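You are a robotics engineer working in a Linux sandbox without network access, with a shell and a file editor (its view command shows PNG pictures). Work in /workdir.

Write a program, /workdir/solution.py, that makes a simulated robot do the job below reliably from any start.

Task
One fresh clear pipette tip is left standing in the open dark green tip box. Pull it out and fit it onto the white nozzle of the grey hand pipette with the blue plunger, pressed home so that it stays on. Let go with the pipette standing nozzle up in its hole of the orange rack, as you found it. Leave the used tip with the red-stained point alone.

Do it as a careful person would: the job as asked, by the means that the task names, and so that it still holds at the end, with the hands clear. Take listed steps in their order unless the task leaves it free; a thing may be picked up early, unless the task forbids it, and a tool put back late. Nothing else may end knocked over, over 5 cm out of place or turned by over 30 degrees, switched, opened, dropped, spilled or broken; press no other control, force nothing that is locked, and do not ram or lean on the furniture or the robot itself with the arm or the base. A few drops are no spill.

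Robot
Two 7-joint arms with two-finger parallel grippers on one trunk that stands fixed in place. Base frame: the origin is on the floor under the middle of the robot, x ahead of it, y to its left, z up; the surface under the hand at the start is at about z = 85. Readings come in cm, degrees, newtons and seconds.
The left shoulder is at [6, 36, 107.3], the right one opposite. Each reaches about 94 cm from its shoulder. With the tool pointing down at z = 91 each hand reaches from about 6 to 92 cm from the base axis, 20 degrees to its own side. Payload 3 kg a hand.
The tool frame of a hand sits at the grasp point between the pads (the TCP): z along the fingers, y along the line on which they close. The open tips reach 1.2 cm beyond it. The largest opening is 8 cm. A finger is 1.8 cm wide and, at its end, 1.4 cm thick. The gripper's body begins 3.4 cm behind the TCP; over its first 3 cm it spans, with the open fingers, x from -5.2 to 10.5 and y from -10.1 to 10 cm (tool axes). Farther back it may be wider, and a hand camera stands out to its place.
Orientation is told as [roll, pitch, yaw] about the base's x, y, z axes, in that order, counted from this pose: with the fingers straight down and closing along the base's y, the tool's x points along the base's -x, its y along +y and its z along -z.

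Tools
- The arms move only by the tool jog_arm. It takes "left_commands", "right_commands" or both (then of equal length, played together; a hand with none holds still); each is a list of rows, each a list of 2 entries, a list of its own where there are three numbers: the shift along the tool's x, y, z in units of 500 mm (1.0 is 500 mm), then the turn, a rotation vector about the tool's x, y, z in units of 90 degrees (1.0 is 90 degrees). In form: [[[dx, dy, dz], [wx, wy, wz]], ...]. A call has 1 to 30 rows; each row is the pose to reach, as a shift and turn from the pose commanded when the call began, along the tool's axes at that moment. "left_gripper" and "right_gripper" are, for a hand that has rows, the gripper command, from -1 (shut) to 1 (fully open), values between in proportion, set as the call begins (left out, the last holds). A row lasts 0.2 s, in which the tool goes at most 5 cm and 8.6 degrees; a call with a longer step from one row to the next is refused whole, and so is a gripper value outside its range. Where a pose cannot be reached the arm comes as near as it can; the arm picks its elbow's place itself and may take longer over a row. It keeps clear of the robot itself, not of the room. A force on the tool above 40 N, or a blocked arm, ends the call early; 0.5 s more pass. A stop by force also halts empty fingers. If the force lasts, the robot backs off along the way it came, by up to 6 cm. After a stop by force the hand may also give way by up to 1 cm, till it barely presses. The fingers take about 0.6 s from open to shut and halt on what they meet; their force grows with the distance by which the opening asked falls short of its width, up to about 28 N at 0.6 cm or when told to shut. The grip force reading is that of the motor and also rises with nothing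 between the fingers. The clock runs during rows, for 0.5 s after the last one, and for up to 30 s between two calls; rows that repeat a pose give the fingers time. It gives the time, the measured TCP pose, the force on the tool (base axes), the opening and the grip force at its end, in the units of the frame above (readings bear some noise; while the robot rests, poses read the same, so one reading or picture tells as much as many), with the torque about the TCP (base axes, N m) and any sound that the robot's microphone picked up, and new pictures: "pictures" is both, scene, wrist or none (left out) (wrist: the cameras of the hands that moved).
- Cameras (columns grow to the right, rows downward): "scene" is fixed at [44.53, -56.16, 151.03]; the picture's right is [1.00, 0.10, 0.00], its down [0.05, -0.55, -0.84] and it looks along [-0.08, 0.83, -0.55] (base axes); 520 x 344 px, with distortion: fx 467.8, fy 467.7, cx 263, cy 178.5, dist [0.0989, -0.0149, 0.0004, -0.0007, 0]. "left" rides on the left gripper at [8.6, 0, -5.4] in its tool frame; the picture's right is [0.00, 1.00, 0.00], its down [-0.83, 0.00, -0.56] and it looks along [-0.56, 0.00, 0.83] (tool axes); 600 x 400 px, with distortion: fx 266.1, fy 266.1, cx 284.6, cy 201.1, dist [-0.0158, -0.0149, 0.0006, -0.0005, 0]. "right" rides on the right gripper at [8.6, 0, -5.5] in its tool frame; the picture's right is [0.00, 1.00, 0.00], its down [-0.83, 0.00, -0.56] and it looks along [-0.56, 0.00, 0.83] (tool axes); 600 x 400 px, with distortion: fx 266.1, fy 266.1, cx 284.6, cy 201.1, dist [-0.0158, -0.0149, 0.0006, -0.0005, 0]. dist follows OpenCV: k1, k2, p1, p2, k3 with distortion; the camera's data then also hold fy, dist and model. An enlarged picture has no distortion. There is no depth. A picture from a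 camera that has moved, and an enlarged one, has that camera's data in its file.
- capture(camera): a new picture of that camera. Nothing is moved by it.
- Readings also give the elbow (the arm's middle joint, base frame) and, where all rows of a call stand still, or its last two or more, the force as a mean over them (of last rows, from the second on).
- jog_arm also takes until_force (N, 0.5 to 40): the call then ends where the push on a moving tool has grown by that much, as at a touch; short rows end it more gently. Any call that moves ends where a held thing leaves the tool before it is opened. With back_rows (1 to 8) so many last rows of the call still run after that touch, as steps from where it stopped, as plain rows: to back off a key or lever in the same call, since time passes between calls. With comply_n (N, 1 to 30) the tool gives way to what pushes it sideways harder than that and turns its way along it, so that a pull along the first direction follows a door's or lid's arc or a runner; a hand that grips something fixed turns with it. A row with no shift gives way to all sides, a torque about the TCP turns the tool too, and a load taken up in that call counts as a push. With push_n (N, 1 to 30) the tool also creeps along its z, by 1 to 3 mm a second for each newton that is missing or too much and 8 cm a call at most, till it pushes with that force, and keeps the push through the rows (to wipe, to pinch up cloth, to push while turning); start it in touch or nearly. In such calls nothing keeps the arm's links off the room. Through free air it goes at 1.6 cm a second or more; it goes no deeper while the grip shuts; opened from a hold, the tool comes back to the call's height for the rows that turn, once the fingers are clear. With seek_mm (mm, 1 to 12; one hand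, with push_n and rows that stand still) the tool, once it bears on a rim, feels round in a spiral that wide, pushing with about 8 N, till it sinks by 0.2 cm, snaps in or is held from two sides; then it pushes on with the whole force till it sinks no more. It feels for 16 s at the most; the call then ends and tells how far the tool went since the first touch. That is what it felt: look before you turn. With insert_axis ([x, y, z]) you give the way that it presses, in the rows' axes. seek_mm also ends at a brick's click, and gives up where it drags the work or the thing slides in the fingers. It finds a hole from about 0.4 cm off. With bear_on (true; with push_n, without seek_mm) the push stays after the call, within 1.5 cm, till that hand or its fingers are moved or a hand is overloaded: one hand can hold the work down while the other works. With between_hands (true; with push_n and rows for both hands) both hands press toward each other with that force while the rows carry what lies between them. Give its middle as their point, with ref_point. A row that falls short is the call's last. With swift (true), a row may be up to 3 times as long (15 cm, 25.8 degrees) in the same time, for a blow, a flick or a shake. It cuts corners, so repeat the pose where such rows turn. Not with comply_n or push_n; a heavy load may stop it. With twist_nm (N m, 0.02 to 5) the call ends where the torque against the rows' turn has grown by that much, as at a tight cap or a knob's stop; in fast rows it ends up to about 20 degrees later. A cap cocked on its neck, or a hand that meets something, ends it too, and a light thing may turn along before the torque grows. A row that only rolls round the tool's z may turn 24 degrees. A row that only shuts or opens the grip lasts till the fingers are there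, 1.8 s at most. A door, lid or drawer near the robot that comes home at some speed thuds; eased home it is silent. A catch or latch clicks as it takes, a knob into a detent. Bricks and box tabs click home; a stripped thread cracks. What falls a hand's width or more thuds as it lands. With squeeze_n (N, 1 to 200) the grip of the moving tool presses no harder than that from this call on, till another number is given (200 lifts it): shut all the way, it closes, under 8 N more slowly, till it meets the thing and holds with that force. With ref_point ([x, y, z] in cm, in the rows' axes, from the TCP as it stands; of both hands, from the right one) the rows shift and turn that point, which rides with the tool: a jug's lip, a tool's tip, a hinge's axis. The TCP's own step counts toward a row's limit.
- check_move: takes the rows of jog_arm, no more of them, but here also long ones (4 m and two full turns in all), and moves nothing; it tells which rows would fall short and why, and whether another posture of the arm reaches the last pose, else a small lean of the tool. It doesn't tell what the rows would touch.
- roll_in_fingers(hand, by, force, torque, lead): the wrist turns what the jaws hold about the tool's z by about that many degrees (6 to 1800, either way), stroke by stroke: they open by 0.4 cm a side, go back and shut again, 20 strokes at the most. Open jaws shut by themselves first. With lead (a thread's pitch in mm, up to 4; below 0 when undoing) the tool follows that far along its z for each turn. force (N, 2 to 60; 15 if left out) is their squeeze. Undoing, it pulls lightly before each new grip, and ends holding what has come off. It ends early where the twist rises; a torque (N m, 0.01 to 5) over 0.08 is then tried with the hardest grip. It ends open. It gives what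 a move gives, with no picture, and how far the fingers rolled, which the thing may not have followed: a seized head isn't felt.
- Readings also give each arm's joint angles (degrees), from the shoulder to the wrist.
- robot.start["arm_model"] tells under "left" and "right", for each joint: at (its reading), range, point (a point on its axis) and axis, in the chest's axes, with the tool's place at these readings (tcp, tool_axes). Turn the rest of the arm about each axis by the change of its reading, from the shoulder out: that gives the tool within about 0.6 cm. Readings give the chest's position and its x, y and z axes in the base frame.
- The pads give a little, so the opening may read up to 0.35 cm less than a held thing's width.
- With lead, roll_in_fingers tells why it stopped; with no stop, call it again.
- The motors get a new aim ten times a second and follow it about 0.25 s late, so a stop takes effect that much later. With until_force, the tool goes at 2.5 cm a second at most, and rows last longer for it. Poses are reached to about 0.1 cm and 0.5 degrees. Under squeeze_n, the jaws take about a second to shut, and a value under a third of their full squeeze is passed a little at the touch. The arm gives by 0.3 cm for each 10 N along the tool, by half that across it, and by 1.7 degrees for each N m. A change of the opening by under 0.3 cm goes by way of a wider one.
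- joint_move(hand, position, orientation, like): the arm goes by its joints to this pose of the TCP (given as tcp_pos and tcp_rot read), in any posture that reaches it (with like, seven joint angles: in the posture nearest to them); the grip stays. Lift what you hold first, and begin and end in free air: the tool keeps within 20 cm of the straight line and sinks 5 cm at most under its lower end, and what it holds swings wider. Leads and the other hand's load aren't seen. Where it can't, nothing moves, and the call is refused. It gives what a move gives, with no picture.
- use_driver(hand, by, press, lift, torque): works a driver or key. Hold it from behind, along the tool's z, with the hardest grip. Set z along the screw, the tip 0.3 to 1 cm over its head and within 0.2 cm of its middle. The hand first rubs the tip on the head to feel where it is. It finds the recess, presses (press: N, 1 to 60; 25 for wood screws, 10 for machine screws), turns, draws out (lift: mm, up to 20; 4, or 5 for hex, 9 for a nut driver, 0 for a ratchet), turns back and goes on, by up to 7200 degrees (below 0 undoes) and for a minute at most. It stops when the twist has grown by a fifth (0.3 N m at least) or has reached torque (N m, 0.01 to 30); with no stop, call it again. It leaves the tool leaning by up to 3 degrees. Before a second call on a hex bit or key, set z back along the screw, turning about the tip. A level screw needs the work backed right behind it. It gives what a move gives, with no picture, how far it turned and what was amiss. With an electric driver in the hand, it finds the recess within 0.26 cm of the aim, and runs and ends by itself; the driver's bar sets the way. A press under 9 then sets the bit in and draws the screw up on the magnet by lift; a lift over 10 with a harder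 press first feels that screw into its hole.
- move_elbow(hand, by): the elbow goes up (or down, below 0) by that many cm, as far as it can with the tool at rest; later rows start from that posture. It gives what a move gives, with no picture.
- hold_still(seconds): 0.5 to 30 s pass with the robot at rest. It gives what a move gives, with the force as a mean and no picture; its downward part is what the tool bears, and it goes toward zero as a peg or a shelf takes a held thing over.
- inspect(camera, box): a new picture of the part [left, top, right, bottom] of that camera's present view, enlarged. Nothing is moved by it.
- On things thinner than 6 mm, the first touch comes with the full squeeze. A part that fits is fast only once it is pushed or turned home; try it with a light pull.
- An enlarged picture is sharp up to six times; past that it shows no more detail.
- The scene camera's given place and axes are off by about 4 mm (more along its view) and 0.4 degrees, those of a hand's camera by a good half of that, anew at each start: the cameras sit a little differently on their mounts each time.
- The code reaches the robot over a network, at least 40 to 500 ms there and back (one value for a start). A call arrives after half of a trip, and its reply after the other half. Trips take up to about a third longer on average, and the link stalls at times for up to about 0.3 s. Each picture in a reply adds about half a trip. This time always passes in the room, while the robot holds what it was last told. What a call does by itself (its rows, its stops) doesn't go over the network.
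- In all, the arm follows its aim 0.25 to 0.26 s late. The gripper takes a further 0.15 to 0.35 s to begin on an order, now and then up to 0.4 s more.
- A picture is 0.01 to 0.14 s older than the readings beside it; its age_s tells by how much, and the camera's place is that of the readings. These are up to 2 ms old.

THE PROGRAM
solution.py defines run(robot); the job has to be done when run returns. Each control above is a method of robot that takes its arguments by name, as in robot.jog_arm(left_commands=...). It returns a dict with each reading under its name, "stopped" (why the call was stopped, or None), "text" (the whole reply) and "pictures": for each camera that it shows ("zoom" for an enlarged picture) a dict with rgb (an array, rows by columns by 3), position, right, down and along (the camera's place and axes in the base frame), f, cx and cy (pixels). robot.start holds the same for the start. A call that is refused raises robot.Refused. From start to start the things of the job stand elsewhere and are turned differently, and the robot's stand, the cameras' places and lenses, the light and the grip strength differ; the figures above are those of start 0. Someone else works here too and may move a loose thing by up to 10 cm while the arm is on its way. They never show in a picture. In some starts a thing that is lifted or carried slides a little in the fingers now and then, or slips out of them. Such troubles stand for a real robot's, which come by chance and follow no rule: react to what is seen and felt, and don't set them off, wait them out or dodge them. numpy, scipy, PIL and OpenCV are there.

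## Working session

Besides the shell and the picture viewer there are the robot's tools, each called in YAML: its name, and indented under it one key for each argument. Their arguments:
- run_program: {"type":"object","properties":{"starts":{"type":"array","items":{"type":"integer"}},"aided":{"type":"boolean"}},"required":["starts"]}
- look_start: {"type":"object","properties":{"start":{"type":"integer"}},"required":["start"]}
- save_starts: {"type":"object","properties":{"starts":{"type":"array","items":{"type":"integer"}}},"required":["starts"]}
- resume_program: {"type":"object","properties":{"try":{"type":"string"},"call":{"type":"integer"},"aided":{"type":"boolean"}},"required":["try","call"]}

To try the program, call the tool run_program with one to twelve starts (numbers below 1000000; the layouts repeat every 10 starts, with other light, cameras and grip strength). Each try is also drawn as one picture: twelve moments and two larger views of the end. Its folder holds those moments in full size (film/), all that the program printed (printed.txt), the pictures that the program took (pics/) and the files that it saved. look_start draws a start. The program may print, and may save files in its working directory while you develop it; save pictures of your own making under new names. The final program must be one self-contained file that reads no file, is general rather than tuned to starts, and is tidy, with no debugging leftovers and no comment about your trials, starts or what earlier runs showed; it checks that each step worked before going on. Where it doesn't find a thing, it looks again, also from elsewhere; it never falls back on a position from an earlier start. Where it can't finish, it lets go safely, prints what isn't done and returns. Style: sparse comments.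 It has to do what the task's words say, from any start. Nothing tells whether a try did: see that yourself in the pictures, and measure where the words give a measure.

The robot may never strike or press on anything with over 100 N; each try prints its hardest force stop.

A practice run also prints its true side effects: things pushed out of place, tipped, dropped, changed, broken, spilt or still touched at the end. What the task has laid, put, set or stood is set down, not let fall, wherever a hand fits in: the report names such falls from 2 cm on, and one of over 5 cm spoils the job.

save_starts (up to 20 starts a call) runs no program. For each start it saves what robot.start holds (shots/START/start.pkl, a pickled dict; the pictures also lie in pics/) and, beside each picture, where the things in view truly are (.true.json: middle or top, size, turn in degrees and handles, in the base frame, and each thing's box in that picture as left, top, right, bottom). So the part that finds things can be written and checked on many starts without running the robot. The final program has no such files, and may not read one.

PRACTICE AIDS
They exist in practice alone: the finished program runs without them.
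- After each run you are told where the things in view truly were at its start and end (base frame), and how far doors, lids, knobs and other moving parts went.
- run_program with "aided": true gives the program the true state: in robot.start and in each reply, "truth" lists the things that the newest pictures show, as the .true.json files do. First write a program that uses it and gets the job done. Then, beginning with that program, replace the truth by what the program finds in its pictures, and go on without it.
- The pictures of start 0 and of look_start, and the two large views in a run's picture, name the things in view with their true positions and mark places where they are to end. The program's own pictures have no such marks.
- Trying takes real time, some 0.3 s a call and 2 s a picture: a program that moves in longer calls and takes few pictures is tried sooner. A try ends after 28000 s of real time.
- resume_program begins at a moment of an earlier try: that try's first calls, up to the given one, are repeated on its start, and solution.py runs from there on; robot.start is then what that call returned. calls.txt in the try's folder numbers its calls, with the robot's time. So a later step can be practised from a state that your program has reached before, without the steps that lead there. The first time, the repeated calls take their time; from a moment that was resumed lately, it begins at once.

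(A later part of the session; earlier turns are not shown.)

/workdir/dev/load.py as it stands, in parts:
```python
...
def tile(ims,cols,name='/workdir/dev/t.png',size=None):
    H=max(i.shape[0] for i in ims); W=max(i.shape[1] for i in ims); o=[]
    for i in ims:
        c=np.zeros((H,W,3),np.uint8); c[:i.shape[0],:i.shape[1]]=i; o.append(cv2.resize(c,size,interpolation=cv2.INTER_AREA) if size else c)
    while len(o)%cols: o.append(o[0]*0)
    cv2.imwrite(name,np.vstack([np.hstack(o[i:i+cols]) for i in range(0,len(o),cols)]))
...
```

View /workdir/dev/t.png

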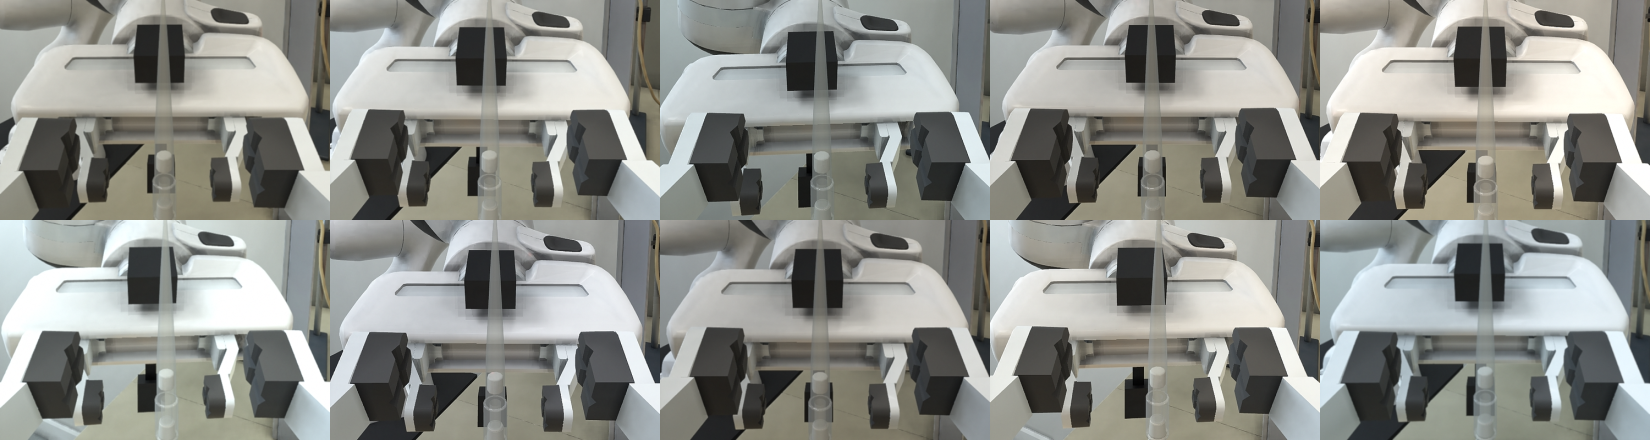

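View /workdir/runs/029_start48/film.png

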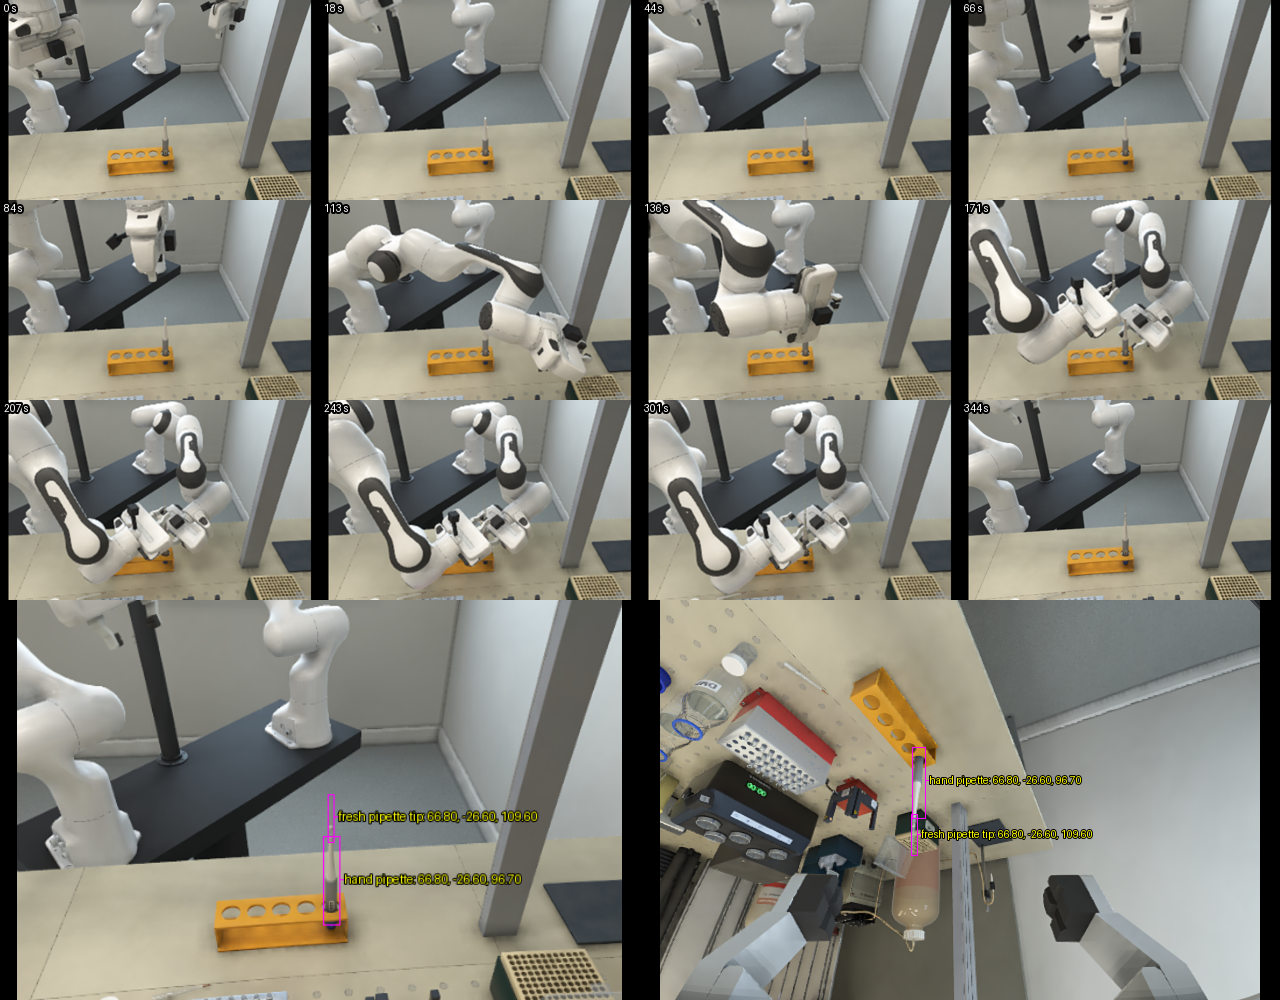

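run_program:
  starts: [5120,73411,20872,918353,4404,66015,307726,8137,550248,12959,241061,777772]

```text
start 5120: the program ran to its end; ended at 291 s after 203 calls; force stops 0; side effects: none; picture: runs/030_start5120/film.png
truly, at the start (base frame, cm): hand pipette middle [46.0, -1.6, 96.7], turned -90.0 degrees; glass vial middle [67.0, -18.0, 94.3], turned -62.0 degrees; glass vial middle [67.0, -16.4, 94.3], turned -99.0 degrees; glass vial middle [67.0, -19.7, 94.3], turned -75.0 degrees; glass vial middle [67.0, -14.8, 94.3], turned -86.0 degrees; glass vial middle [67.0, -21.3, 94.3], turned -88.0 degrees; glass vial middle [67.0, -13.2, 94.3], turned -73.0 degrees; glass vial middle [67.0, -22.9, 94.3], turned -101.0 degrees; glass vial middle [67.0, -11.6, 94.3], turned -110.0 degrees; glass vial middle [67.0, -24.5, 94.3], turned -64.0 degrees; glass vial middle [69.1, -18.0, 94.3], turned -109.0 degrees; glass vial middle [69.1, -16.4, 94.3], turned -96.0 degrees; glass vial middle [69.1, -19.7, 94.3], turned -72.0 degrees; glass vial middle [69.1, -14.8, 94.3], turned -83.0 degrees; glass vial middle [69.1, -21.3, 94.3], turned -85.0 degrees; glass vial middle [67.0, -26.1, 94.3], turned -77.0 degrees
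truly, at the end (base frame, cm): hand pipette middle [46.0, -1.7, 96.7], turned -90.0 degrees; fresh pipette tip middle [46.0, -1.7, 109.6], turned -67.0 degrees
truly, parts that move: tip box lid turns from 0 (shut) to 115 (open) degrees: 110 at the start, 110 to 110.1 on the way, 110.1 at the end
The tip is on the nozzle.

start 73411: the program ran to its end; ended at 320 s after 206 calls; force stops 0; side effects: none; picture: runs/030_start73411/film.png
truly, at the start (base frame, cm): hand pipette middle [46.0, -1.6, 96.7], turned -90.0 degrees; fresh pipette tip middle [62.2, 23.0, 91.2], turned -90.0 degrees; glass vial middle [67.0, -11.6, 94.3], turned -110.0 degrees; glass vial middle [67.0, -19.7, 94.3], turned -75.0 degrees; glass vial middle [69.1, -11.6, 94.3], turned -107.0 degrees; glass vial middle [67.0, -21.3, 94.3], turned -88.0 degrees; glass vial middle [69.1, -18.0, 94.3], turned -109.0 degrees; glass vial middle [67.0, -22.9, 94.3], turned -101.0 degrees; glass vial middle [69.1, -19.7, 94.3], turned -72.0 degrees; glass vial middle [71.1, -11.6, 94.3], turned -104.0 degrees; glass vial middle [67.0, -24.5, 94.3], turned -64.0 degrees; glass vial middle [71.1, -16.4, 94.3], turned -93.0 degrees; glass vial middle [71.1, -18.0, 94.3], turned -106.0 degrees; glass vial middle [67.0, -26.1, 94.3], turned -77.0 degrees; vial rack middle [70.1, -18.5, 93.0], turned -90.0 degrees; dispensing stand middle [46.0, 47.5, 98.0], turned -90.0 degrees
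truly, at the end (base frame, cm): hand pipette middle [46.0, -1.6, 96.7], turned -90.0 degrees; fresh pipette tip middle [46.0, -1.7, 109.6], turned -102.0 degrees
truly, parts that move: tip box lid turns from 0 (shut) to 115 (open) degrees: 110 at the start, 110 to 110.2 on the way, 110.2 at the end; shaker table slides from -3 (shut) to 3 (open) mm: 0 at the start, 0 to 0 on the way, 0 at the end; pump switch turns from 0 (shut) to 24 (open) degrees: -0 at the start, -0 to -0 on the way, -0 at the end; pump speed dial turns from 0 (shut) to 180 (open) degrees: 120 at the start, 120 to 120 on the way, 120 at the end
The tip is on the nozzle.

start 20872: the program ran to its end; ended at 293 s after 206 calls; force stops 0; side effects: none; picture: runs/030_start20872/film.png
truly, at the start (base frame, cm): hand pipette middle [66.8, -26.6, 96.7], turned -135.0 degrees
truly, at the end (base frame, cm): hand pipette middle [66.8, -26.6, 96.7], turned -135.0 degrees; fresh pipette tip middle [66.7, -26.6, 109.6], turned -120.0 degrees
truly, parts that move: tip box lid turns from 0 (shut) to 115 (open) degrees: 110 at the start, 110 to 110 on the way, 110 at the end; pump switch turns from 0 (shut) to 24 (open) degrees: -0 at the start, -0 to -0 on the way, -0 at the end; pump speed dial turns from 0 (shut) to 180 (open) degrees: 120 at the start, 120 to 120 on the way, 120 at the end
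The tip is on the nozzle.

start 918353: the program ran to its end; ended at 323 s after 205 calls; force stops 0; side effects: none; picture: runs/030_start918353/film.png
truly, at the start (base frame, cm): hand pipette middle [46.0, -1.6, 96.7], turned -90.0 degrees; glass vial middle [67.0, -21.3, 94.3], turned -88.0 degrees; glass vial middle [67.0, -22.9, 94.3], turned -101.0 degrees; glass vial middle [67.0, -19.7, 94.3], turned -75.0 degrees; glass vial middle [67.0, -24.5, 94.3], turned -64.0 degrees; glass vial middle [67.0, -18.0, 94.3], turned -62.0 degrees; glass vial middle [67.0, -26.1, 94.3], turned -77.0 degrees; glass vial middle [67.0, -16.4, 94.3], turned -99.0 degrees; glass vial middle [69.1, -21.3, 94.3], turned -85.0 degrees; glass vial middle [69.1, -19.7, 94.3], turned -72.0 degrees; glass vial middle [67.0, -14.8, 94.3], turned -86.0 degrees; glass vial middle [69.1, -18.0, 94.3], turned -109.0 degrees; glass vial middle [69.1, -16.4, 94.3], turned -96.0 degrees; glass vial middle [67.0, -13.2, 94.3], turned -73.0 degrees; glass vial middle [71.1, -21.3, 94.3], turned -82.0 degrees; glass vial middle [69.1, -14.8, 94.3], turned -83.0 degrees
truly, at the end (base frame, cm): hand pipette middle [45.9, -1.7, 96.7], turned -90.0 degrees; fresh pipette tip middle [45.9, -1.8, 109.6], turned -72.0 degrees
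truly, parts that move: tip box lid turns from 0 (shut) to 115 (open) degrees: 110 at the start, 110 to 110 on the way, 110 at the end; pump switch turns from 0 (shut) to 24 (open) degrees: -0 at the start, -0 to -0 on the way, -0 at the end; pump speed dial turns from 0 (shut) to 180 (open) degrees: 120 at the start, 120 to 120 on the way, 120 at the end
The tip is on the nozzle.

start 4404: the program ran to its end; ended at 294 s after 200 calls; force stops 0; side effects: none; picture: runs/030_start4404/film.png
truly, at the start (base frame, cm): hand pipette middle [46.0, -1.6, 96.7], turned -90.0 degrees; glass vial middle [67.0, -16.4, 94.3], turned -99.0 degrees; glass vial middle [67.0, -18.0, 94.3], turned -62.0 degrees; glass vial middle [67.0, -14.8, 94.3], turned -86.0 degrees; glass vial middle [67.0, -19.7, 94.3], turned -75.0 degrees; glass vial middle [69.1, -16.4, 94.3], turned -96.0 degrees; glass vial middle [69.1, -18.0, 94.3], turned -109.0 degrees; glass vial middle [67.0, -13.2, 94.3], turned -73.0 degrees; glass vial middle [67.0, -21.3, 94.3], turned -88.0 degrees; glass vial middle [69.1, -14.8, 94.3], turned -83.0 degrees; glass vial middle [69.1, -19.7, 94.3], turned -72.0 degrees; glass vial middle [69.1, -13.2, 94.3], turned -70.0 degrees; glass vial middle [69.1, -21.3, 94.3], turned -85.0 degrees; glass vial middle [67.0, -11.6, 94.3], turned -110.0 degrees; glass vial middle [67.0, -22.9, 94.3], turned -101.0 degrees; glass vial middle [71.1, -16.4, 94.3], turned -93.0 degrees
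truly, at the end (base frame, cm): hand pipette middle [46.1, -1.6, 96.7], turned -90.0 degrees; fresh pipette tip middle [46.1, -1.6, 109.6], turned -86.0 degrees
truly, parts that move: tip box lid turns from 0 (shut) to 115 (open) degrees: 110 at the start, 110 to 110.3 on the way, 110.3 at the end; pipette plunger slides from 0 (shut) to 14 (open) mm: -0 at the start, -0 to -0 on the way, -0 at the end
The tip is on the nozzle.

start 66015: the program ran to its end; ended at 281 s after 202 calls; force stops 0; side effects: none; picture: runs/030_start66015/film.png
truly, at the start (base frame, cm): hand pipette middle [66.8, -26.6, 96.7], turned -135.0 degrees; tube rack middle [60.8, -32.5, 87.7], turned -135.0 degrees
truly, at the end (base frame, cm): hand pipette middle [66.7, -26.6, 96.7], turned -135.0 degrees; fresh pipette tip middle [66.7, -26.6, 109.6], turned -105.0 degrees
truly, parts that move: tip box lid turns from 0 (shut) to 115 (open) degrees: 110 at the start, 110 to 110 on the way, 110 at the end
The tip is on the nozzle.

start 307726: the program ran to its end; ended at 296 s after 207 calls; force stops 0; side effects: none; picture: runs/030_start307726/film.png
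truly, at the start (base frame, cm): hand pipette middle [46.0, -1.6, 96.7], turned -90.0 degrees; fresh pipette tip middle [62.2, 23.0, 91.2], turned -90.0 degrees; vial rack middle [70.1, -18.5, 93.0], turned -90.0 degrees; tube rack middle [46.0, -10.0, 87.7], turned -90.0 degrees; pipette plunger middle [46.0, -1.6, 85.7], slid to -0.0 (shut 0.0, open 1.4)
truly, at the end (base frame, cm): hand pipette middle [45.9, -1.7, 96.7], turned -90.0 degrees; fresh pipette tip middle [46.0, -1.8, 109.6], turned -81.0 degrees
truly, parts that move: pipette plunger slides from 0 (shut) to 14 (open) mm: -0 at the start, -0 to -0 on the way, -0 at the end; tip box lid turns from 0 (shut) to 115 (open) degrees: 110 at the start, 110 to 110.2 on the way, 110.2 at the end; shaker table slides from -3 (shut) to 3 (open) mm: 0 at the start, 0 to 0 on the way, 0 at the end; pump switch turns from 0 (shut) to 24 (open) degrees: -0 at the start, -0 to -0 on the way, -0 at the end
The tip is on the nozzle.

start 8137: the program ran to its end; ended at 298 s after 207 calls; force stops 0; side effects: none; picture: runs/030_start8137/film.png
truly, at the start (base frame, cm): hand pipette middle [46.0, -1.6, 96.7], turned -90.0 degrees; tube rack middle [46.0, -10.0, 87.7], turned -90.0 degrees; fresh pipette tip middle [62.2, 23.0, 91.2], turned -90.0 degrees; vial rack middle [70.1, -18.5, 93.0], turned -90.0 degrees
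truly, at the end (base frame, cm): hand pipette middle [46.1, -1.8, 96.7], turned -90.0 degrees; fresh pipette tip middle [46.1, -1.9, 109.6], turned -68.0 degrees
truly, parts that move: tip box lid turns from 0 (shut) to 115 (open) degrees: 110 at the start, 110 to 110.1 on the way, 110.1 at the end; shaker table slides from -3 (shut) to 3 (open) mm: 0 at the start, 0 to 0 on the way, 0 at the end; pump switch turns from 0 (shut) to 24 (open) degrees: -0 at the start, -0 to -0 on the way, -0 at the end; pump speed dial turns from 0 (shut) to 180 (open) degrees: 120 at the start, 120 to 120 on the way, 120 at the end
The tip is on the nozzle.

start 550248: the program ran to its end; ended at 310 s after 204 calls; force stops 0; side effects: none; picture: runs/030_start550248/film.png
truly, at the start (base frame, cm): hand pipette middle [66.8, -26.6, 96.7], turned -135.0 degrees; glass vial middle [65.4, -57.6, 94.3], turned -109.0 degrees; glass vial middle [64.3, -58.8, 94.3], turned -122.0 degrees; glass vial middle [66.6, -56.5, 94.3], turned -146.0 degrees; glass vial middle [67.7, -55.4, 94.3], turned -133.0 degrees; glass vial middle [68.9, -54.2, 94.3], turned -120.0 degrees; glass vial middle [70.0, -53.1, 94.3], turned -107.0 degrees; glass vial middle [71.2, -51.9, 94.3], turned -144.0 degrees; glass vial middle [69.2, -56.8, 94.3], turned -130.0 degrees; glass vial middle [70.3, -55.7, 94.3], turned -117.0 degrees; glass vial middle [71.5, -54.5, 94.3], turned -154.0 degrees; glass vial middle [73.4, -49.6, 94.3], turned -118.0 degrees; glass vial middle [72.6, -53.4, 94.3], turned -141.0 degrees; sample pot cap middle [54.7, -61.2, 90.1], turned -135.0 degrees; glass vial middle [70.6, -58.3, 94.3], turned -127.0 degrees; glass vial middle [74.6,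 -48.5, 94.3], turned -155.0 degrees
truly, at the end (base frame, cm): hand pipette middle [66.8, -26.8, 96.7], turned -135.0 degrees; fresh pipette tip middle [66.8, -26.9, 109.6], turned -115.0 degrees
truly, parts that move: tip box lid turns from 0 (shut) to 115 (open) degrees: 110 at the start, 110 to 110.1 on the way, 110.1 at the end; shaker table slides from -3 (shut) to 3 (open) mm: 0 at the start, 0 to 0 on the way, 0 at the end; pump switch turns from 0 (shut) to 24 (open) degrees: -0 at the start, -0 to -0 on the way, -0 at the end; pump speed dial turns from 0 (shut) to 180 (open) degrees: 120 at the start, 120 to 120 on the way, 120 at the end
The tip is on the nozzle.

start 12959: the program ran to its end; ended at 341 s after 204 calls; force stops 0; side effects: none; picture: runs/030_start12959/film.png
truly, at the start (base frame, cm): hand pipette middle [46.0, -1.6, 96.7], turned -90.0 degrees; glass vial middle [67.0, -18.0, 94.3], turned -62.0 degrees; glass vial middle [67.0, -19.7, 94.3], turned -75.0 degrees; glass vial middle [67.0, -16.4, 94.3], turned -99.0 degrees; glass vial middle [67.0, -21.3, 94.3], turned -88.0 degrees; glass vial middle [67.0, -14.8, 94.3], turned -86.0 degrees; glass vial middle [67.0, -22.9, 94.3], turned -101.0 degrees; glass vial middle [69.1, -18.0, 94.3], turned -109.0 degrees; glass vial middle [69.1, -19.7, 94.3], turned -72.0 degrees; glass vial middle [67.0, -13.2, 94.3], turned -73.0 degrees; glass vial middle [67.0, -24.5, 94.3], turned -64.0 degrees; glass vial middle [69.1, -16.4, 94.3], turned -96.0 degrees; glass vial middle [69.1, -21.3, 94.3], turned -85.0 degrees; glass vial middle [69.1, -14.8, 94.3], turned -83.0 degrees; glass vial middle [67.0, -11.6, 94.3], turned -110.0 degrees; glass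 vial middle [67.0, -26.1, 94.3], turned -77.0 degrees
truly, at the end (base frame, cm): hand pipette middle [46.1, -1.7, 96.7], turned -90.0 degrees; fresh pipette tip middle [46.1, -1.8, 109.6], turned -97.0 degrees
truly, parts that move: tip box lid turns from 0 (shut) to 115 (open) degrees: 110 at the start, 110 to 110.1 on the way, 110.1 at the end; shaker table slides from -3 (shut) to 3 (open) mm: 0 at the start, 0 to 0 on the way, 0 at the end; pump switch turns from 0 (shut) to 24 (open) degrees: -0 at the start, -0 to -0 on the way, -0 at the end; pump speed dial turns from 0 (shut) to 180 (open) degrees: 120 at the start, 120 to 120 on the way, 120 at the end
The tip is on the nozzle.

start 241061: the program ran to its end; ended at 320 s after 201 calls; force stops 0; side effects: none; picture: runs/030_start241061/film.png
truly, at the start (base frame, cm): hand pipette middle [46.0, -1.6, 96.7], turned -90.0 degrees; glass vial middle [67.0, -11.6, 94.3], turned -110.0 degrees; glass vial middle [67.0, -13.2, 94.3], turned -73.0 degrees; glass vial middle [67.0, -14.8, 94.3], turned -86.0 degrees; glass vial middle [67.0, -16.4, 94.3], turned -99.0 degrees; glass vial middle [69.1, -11.6, 94.3], turned -107.0 degrees; glass vial middle [69.1, -13.2, 94.3], turned -70.0 degrees; glass vial middle [67.0, -18.0, 94.3], turned -62.0 degrees; glass vial middle [69.1, -14.8, 94.3], turned -83.0 degrees; glass vial middle [69.1, -16.4, 94.3], turned -96.0 degrees; glass vial middle [67.0, -19.7, 94.3], turned -75.0 degrees; glass vial middle [69.1, -18.0, 94.3], turned -109.0 degrees; glass vial middle [71.1, -11.6, 94.3], turned -104.0 degrees; glass vial middle [67.0, -21.3, 94.3], turned -88.0 degrees; glass vial middle [69.1, -19.7, 94.3], turned -72.0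 degrees; glass vial middle [71.1, -18.0, 94.3], turned -106.0 degrees
truly, at the end (base frame, cm): hand pipette middle [46.0, -1.6, 96.7], turned -90.0 degrees; fresh pipette tip middle [46.0, -1.6, 109.6], turned -71.0 degrees
truly, parts that move: tip box lid turns from 0 (shut) to 115 (open) degrees: 110 at the start, 110 to 110.3 on the way, 110.3 at the end
The tip is on the nozzle.

start 777772: the program ran to its end; ended at 282 s after 194 calls; force stops 0; side effects: none; picture: runs/030_start777772/film.png
truly, at the start (base frame, cm): hand pipette middle [66.8, -26.6, 96.7], turned -135.0 degrees; tube rack middle [60.8, -32.5, 87.7], turned -135.0 degrees; glass vial middle [67.7, -55.3, 94.3], turned -133.0 degrees; glass vial middle [68.9, -54.2, 94.3], turned -120.0 degrees; glass vial middle [70.0, -53.1, 94.3], turned -107.0 degrees; glass vial middle [71.2, -51.9, 94.3], turned -144.0 degrees; glass vial middle [72.3, -50.8, 94.3], turned -131.0 degrees; glass vial middle [73.5, -49.6, 94.3], turned -118.0 degrees; sample pot cap middle [54.7, -61.1, 90.1], turned -135.0 degrees; glass vial middle [74.6, -48.5, 94.3], turned -155.0 degrees; glass vial middle [69.2, -56.8, 94.3], turned -130.0 degrees; glass vial middle [70.3, -55.6, 94.3], turned -117.0 degrees; used pipette tip middle [57.3, -51.2, 85.3], turned 155.0 degrees; glass vial middle [71.5, -54.5, 94.3], turned -154.0 degrees; glass vial middle [72.6, -53.4, 94.3], turned -141.0 degrees; glass vial middle [73.8, -52.2, 94.3], turned -128.0 degrees
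truly, at the end (base frame, cm): hand pipette middle [66.7, -26.7, 96.7], turned -135.0 degrees; fresh pipette tip middle [66.7, -26.7, 109.6], turned -115.0 degrees
truly, parts that move: tip box lid turns from 0 (shut) to 115 (open) degrees: 110 at the start, 110 to 110 on the way, 110 at the end; pump switch turns from 0 (shut) to 24 (open) degrees: -0 at the start, -0 to -0 on the way, -0 at the end; pump speed dial turns from 0 (shut) to 180 (open) degrees: 120 at the start, 120 to 120 on the way, 120 at the end
The tip is on the nozzle.
```

```bash
cd /workdir; for d in runs/029_* runs/030_*; do cmp -s solution.py $d/solution.py && echo -n "same "; echo "$(basename $d) zooms $(ls $d/pics/*zoom.png | wc -l) | $(cat $d/printed.txt | tr '\n' ' ')"; done; grep -n "#" solution.py | cut -c1-150; tail -22 solution.py; python - <<'E'
exec(open('/workdir/dev/load.py').read())
ims=[cv2.imread(d+'/film.png')[720:980,170:560] for d in sorted(glob.glob('runs/030_*'))]
tile(ims,4)
E
```

```text
same 029_start40 zooms 14 | The tip is on the nozzle. 
same 029_start41 zooms 14 | The tip is on the nozzle. 
same 029_start42 zooms 14 | The tip is on the nozzle. 
same 029_start43 zooms 14 | The tip is on the nozzle. 
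same 029_start44 zooms 14 | The tip is on the nozzle. 
same 029_start45 zooms 14 | The tip is on the nozzle. 
same 029_start46 zooms 14 | The tip is on the nozzle. 
same 029_start47 zooms 14 | The tip is on the nozzle. 
same 029_start48 zooms 14 | The tip is on the nozzle. 
same 029_start49 zooms 14 | The tip is on the nozzle. 
same 030_start12959 zooms 14 | The tip is on the nozzle. 
same 030_start20872 zooms 16 | The tip is on the nozzle. 
same 030_start241061 zooms 14 | The tip is on the nozzle. 
same 030_start307726 zooms 14 | The tip is on the nozzle. 
same 030_start4404 zooms 14 | The tip is on the nozzle. 
same 030_start5120 zooms 14 | The tip is on the nozzle. 
same 030_start550248 zooms 16 | The tip is on the nozzle. 
same 030_start66015 zooms 16 | The tip is on the nozzle. 
same 030_start73411 zooms 14 | The tip is on the nozzle. 
same 030_start777772 zooms 14 | The tip is on the nozzle. 
same 030_start8137 zooms 14 | The tip is on the nozzle. 
same 030_start918353 zooms 14 | The tip is on the nozzle. 
19:Line = namedtuple("Line", "mouth axis")  # of a tip; the axis runs toward its point
123:# Modified Denavit-Hartenberg rows (a, d, alpha), ending at the TCP.
129:# Spheres (link, x, y, z, radius) that cover the right arm; the left one is its mirror image.
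151:        self.load = None  # the held tip, in tool axes
244:            self.aims.clear()  # a stop leaves both arms commanded to where they are
342:        self.add(points + 50 * UP * (points[:, 2:] > bench + 25))  # tall things may go on beyond the pictures
412:            if arm.load:  # carry the tip by a short way over open bench
569:# Outlines as (distance from the free end, radius).
573:# Rims of the collar and the filter as (distance from the mouth, radius, side on which the body lies).
687:        # An edge of the background does not stay in its place from one view to the next.
767:            propped = np.tanh(abs(axes[:, 2] + 0.05) / 0.1)  # on level ground it slopes by 1 in 20
778:BETWEEN_FINGERS = [(-3.1, 1.1, -0.45), (-3.1, -1.1, -0.45)]  # where the hand's camera sees past them, in tool axes
817:        self.lookouts = []  # with what they showed while the tip stood in the box
818:        self.standing_height = None  # of the hand that holds the pipette
947:        best = np.argsort(costs + rng.uniform(0, 30, 2000))[:160]  # kept varied, since the arms reach only some
1137:        for ahead in (-0.08, -0.08, -0.2, 0.04, -0.12, -0.35, 0.2):  # the camera judges distance worst
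1140:            if snapped and self.ease_to(arm, -1.2) and self.ease_to(arm, 8):  # a light pull, then home again


def run(robot):
    job = Job(robot)

    def tried(step, *arguments):
        try:
            step(*arguments)
            return True
        except (Trouble, ValueError, IndexError, cv2.error) as trouble:
            print(f"{step.__name__}: {trouble}")
            return False

    for attempt in range(7):
        tried(job.work, attempt)
        clear = any(tried(job.back_off) for _ in range(4))
        if job.done or not clear:
            break
    if job.carrier:
        any(tried(job.lay_down) for _ in range(2))
        any(tried(job.back_off) for _ in range(4))
    print("The tip is on the nozzle." if job.done else "Not done: the fresh tip is not fitted on the pipette.")
```

View /workdir/dev/t.png

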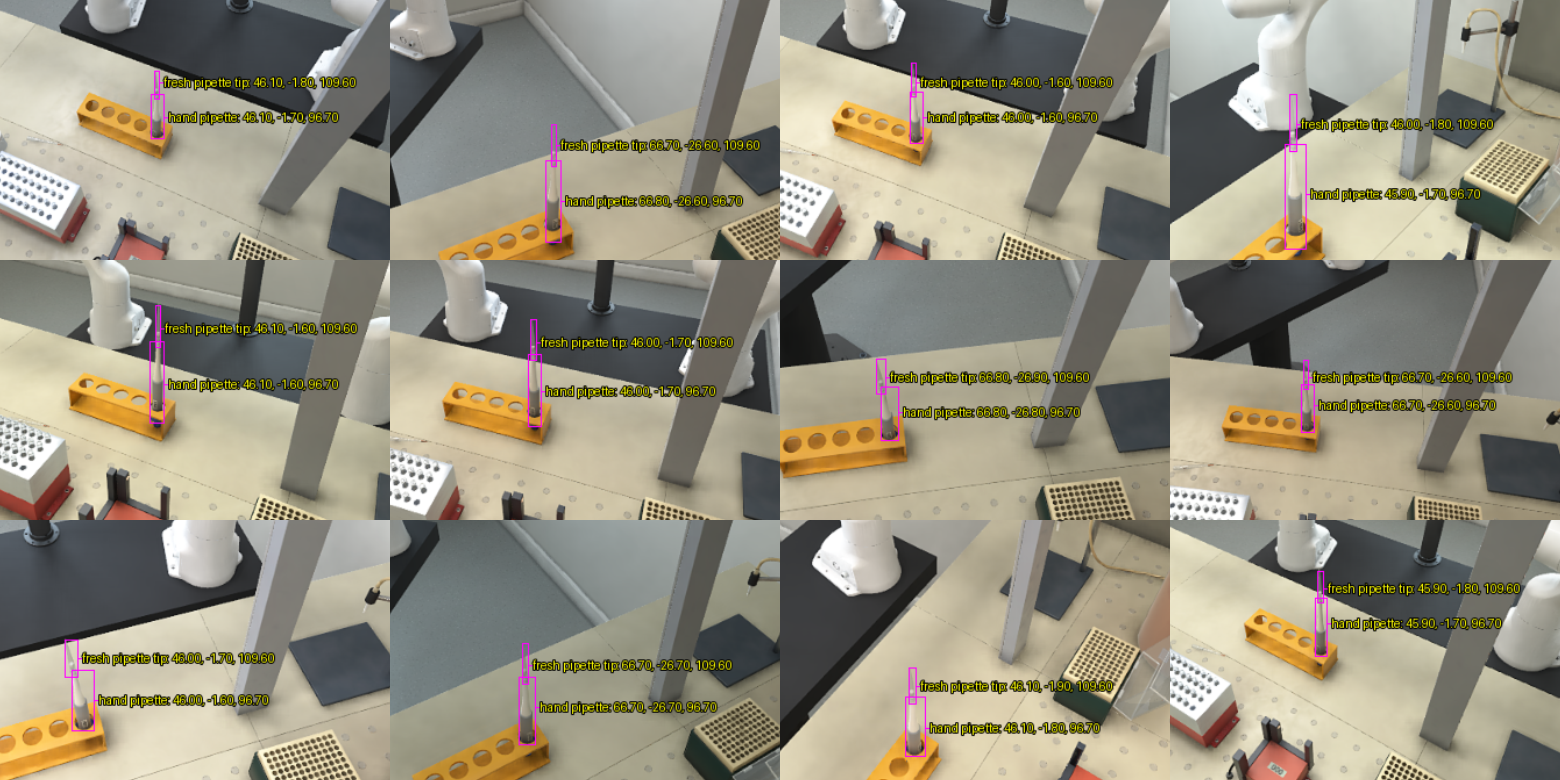

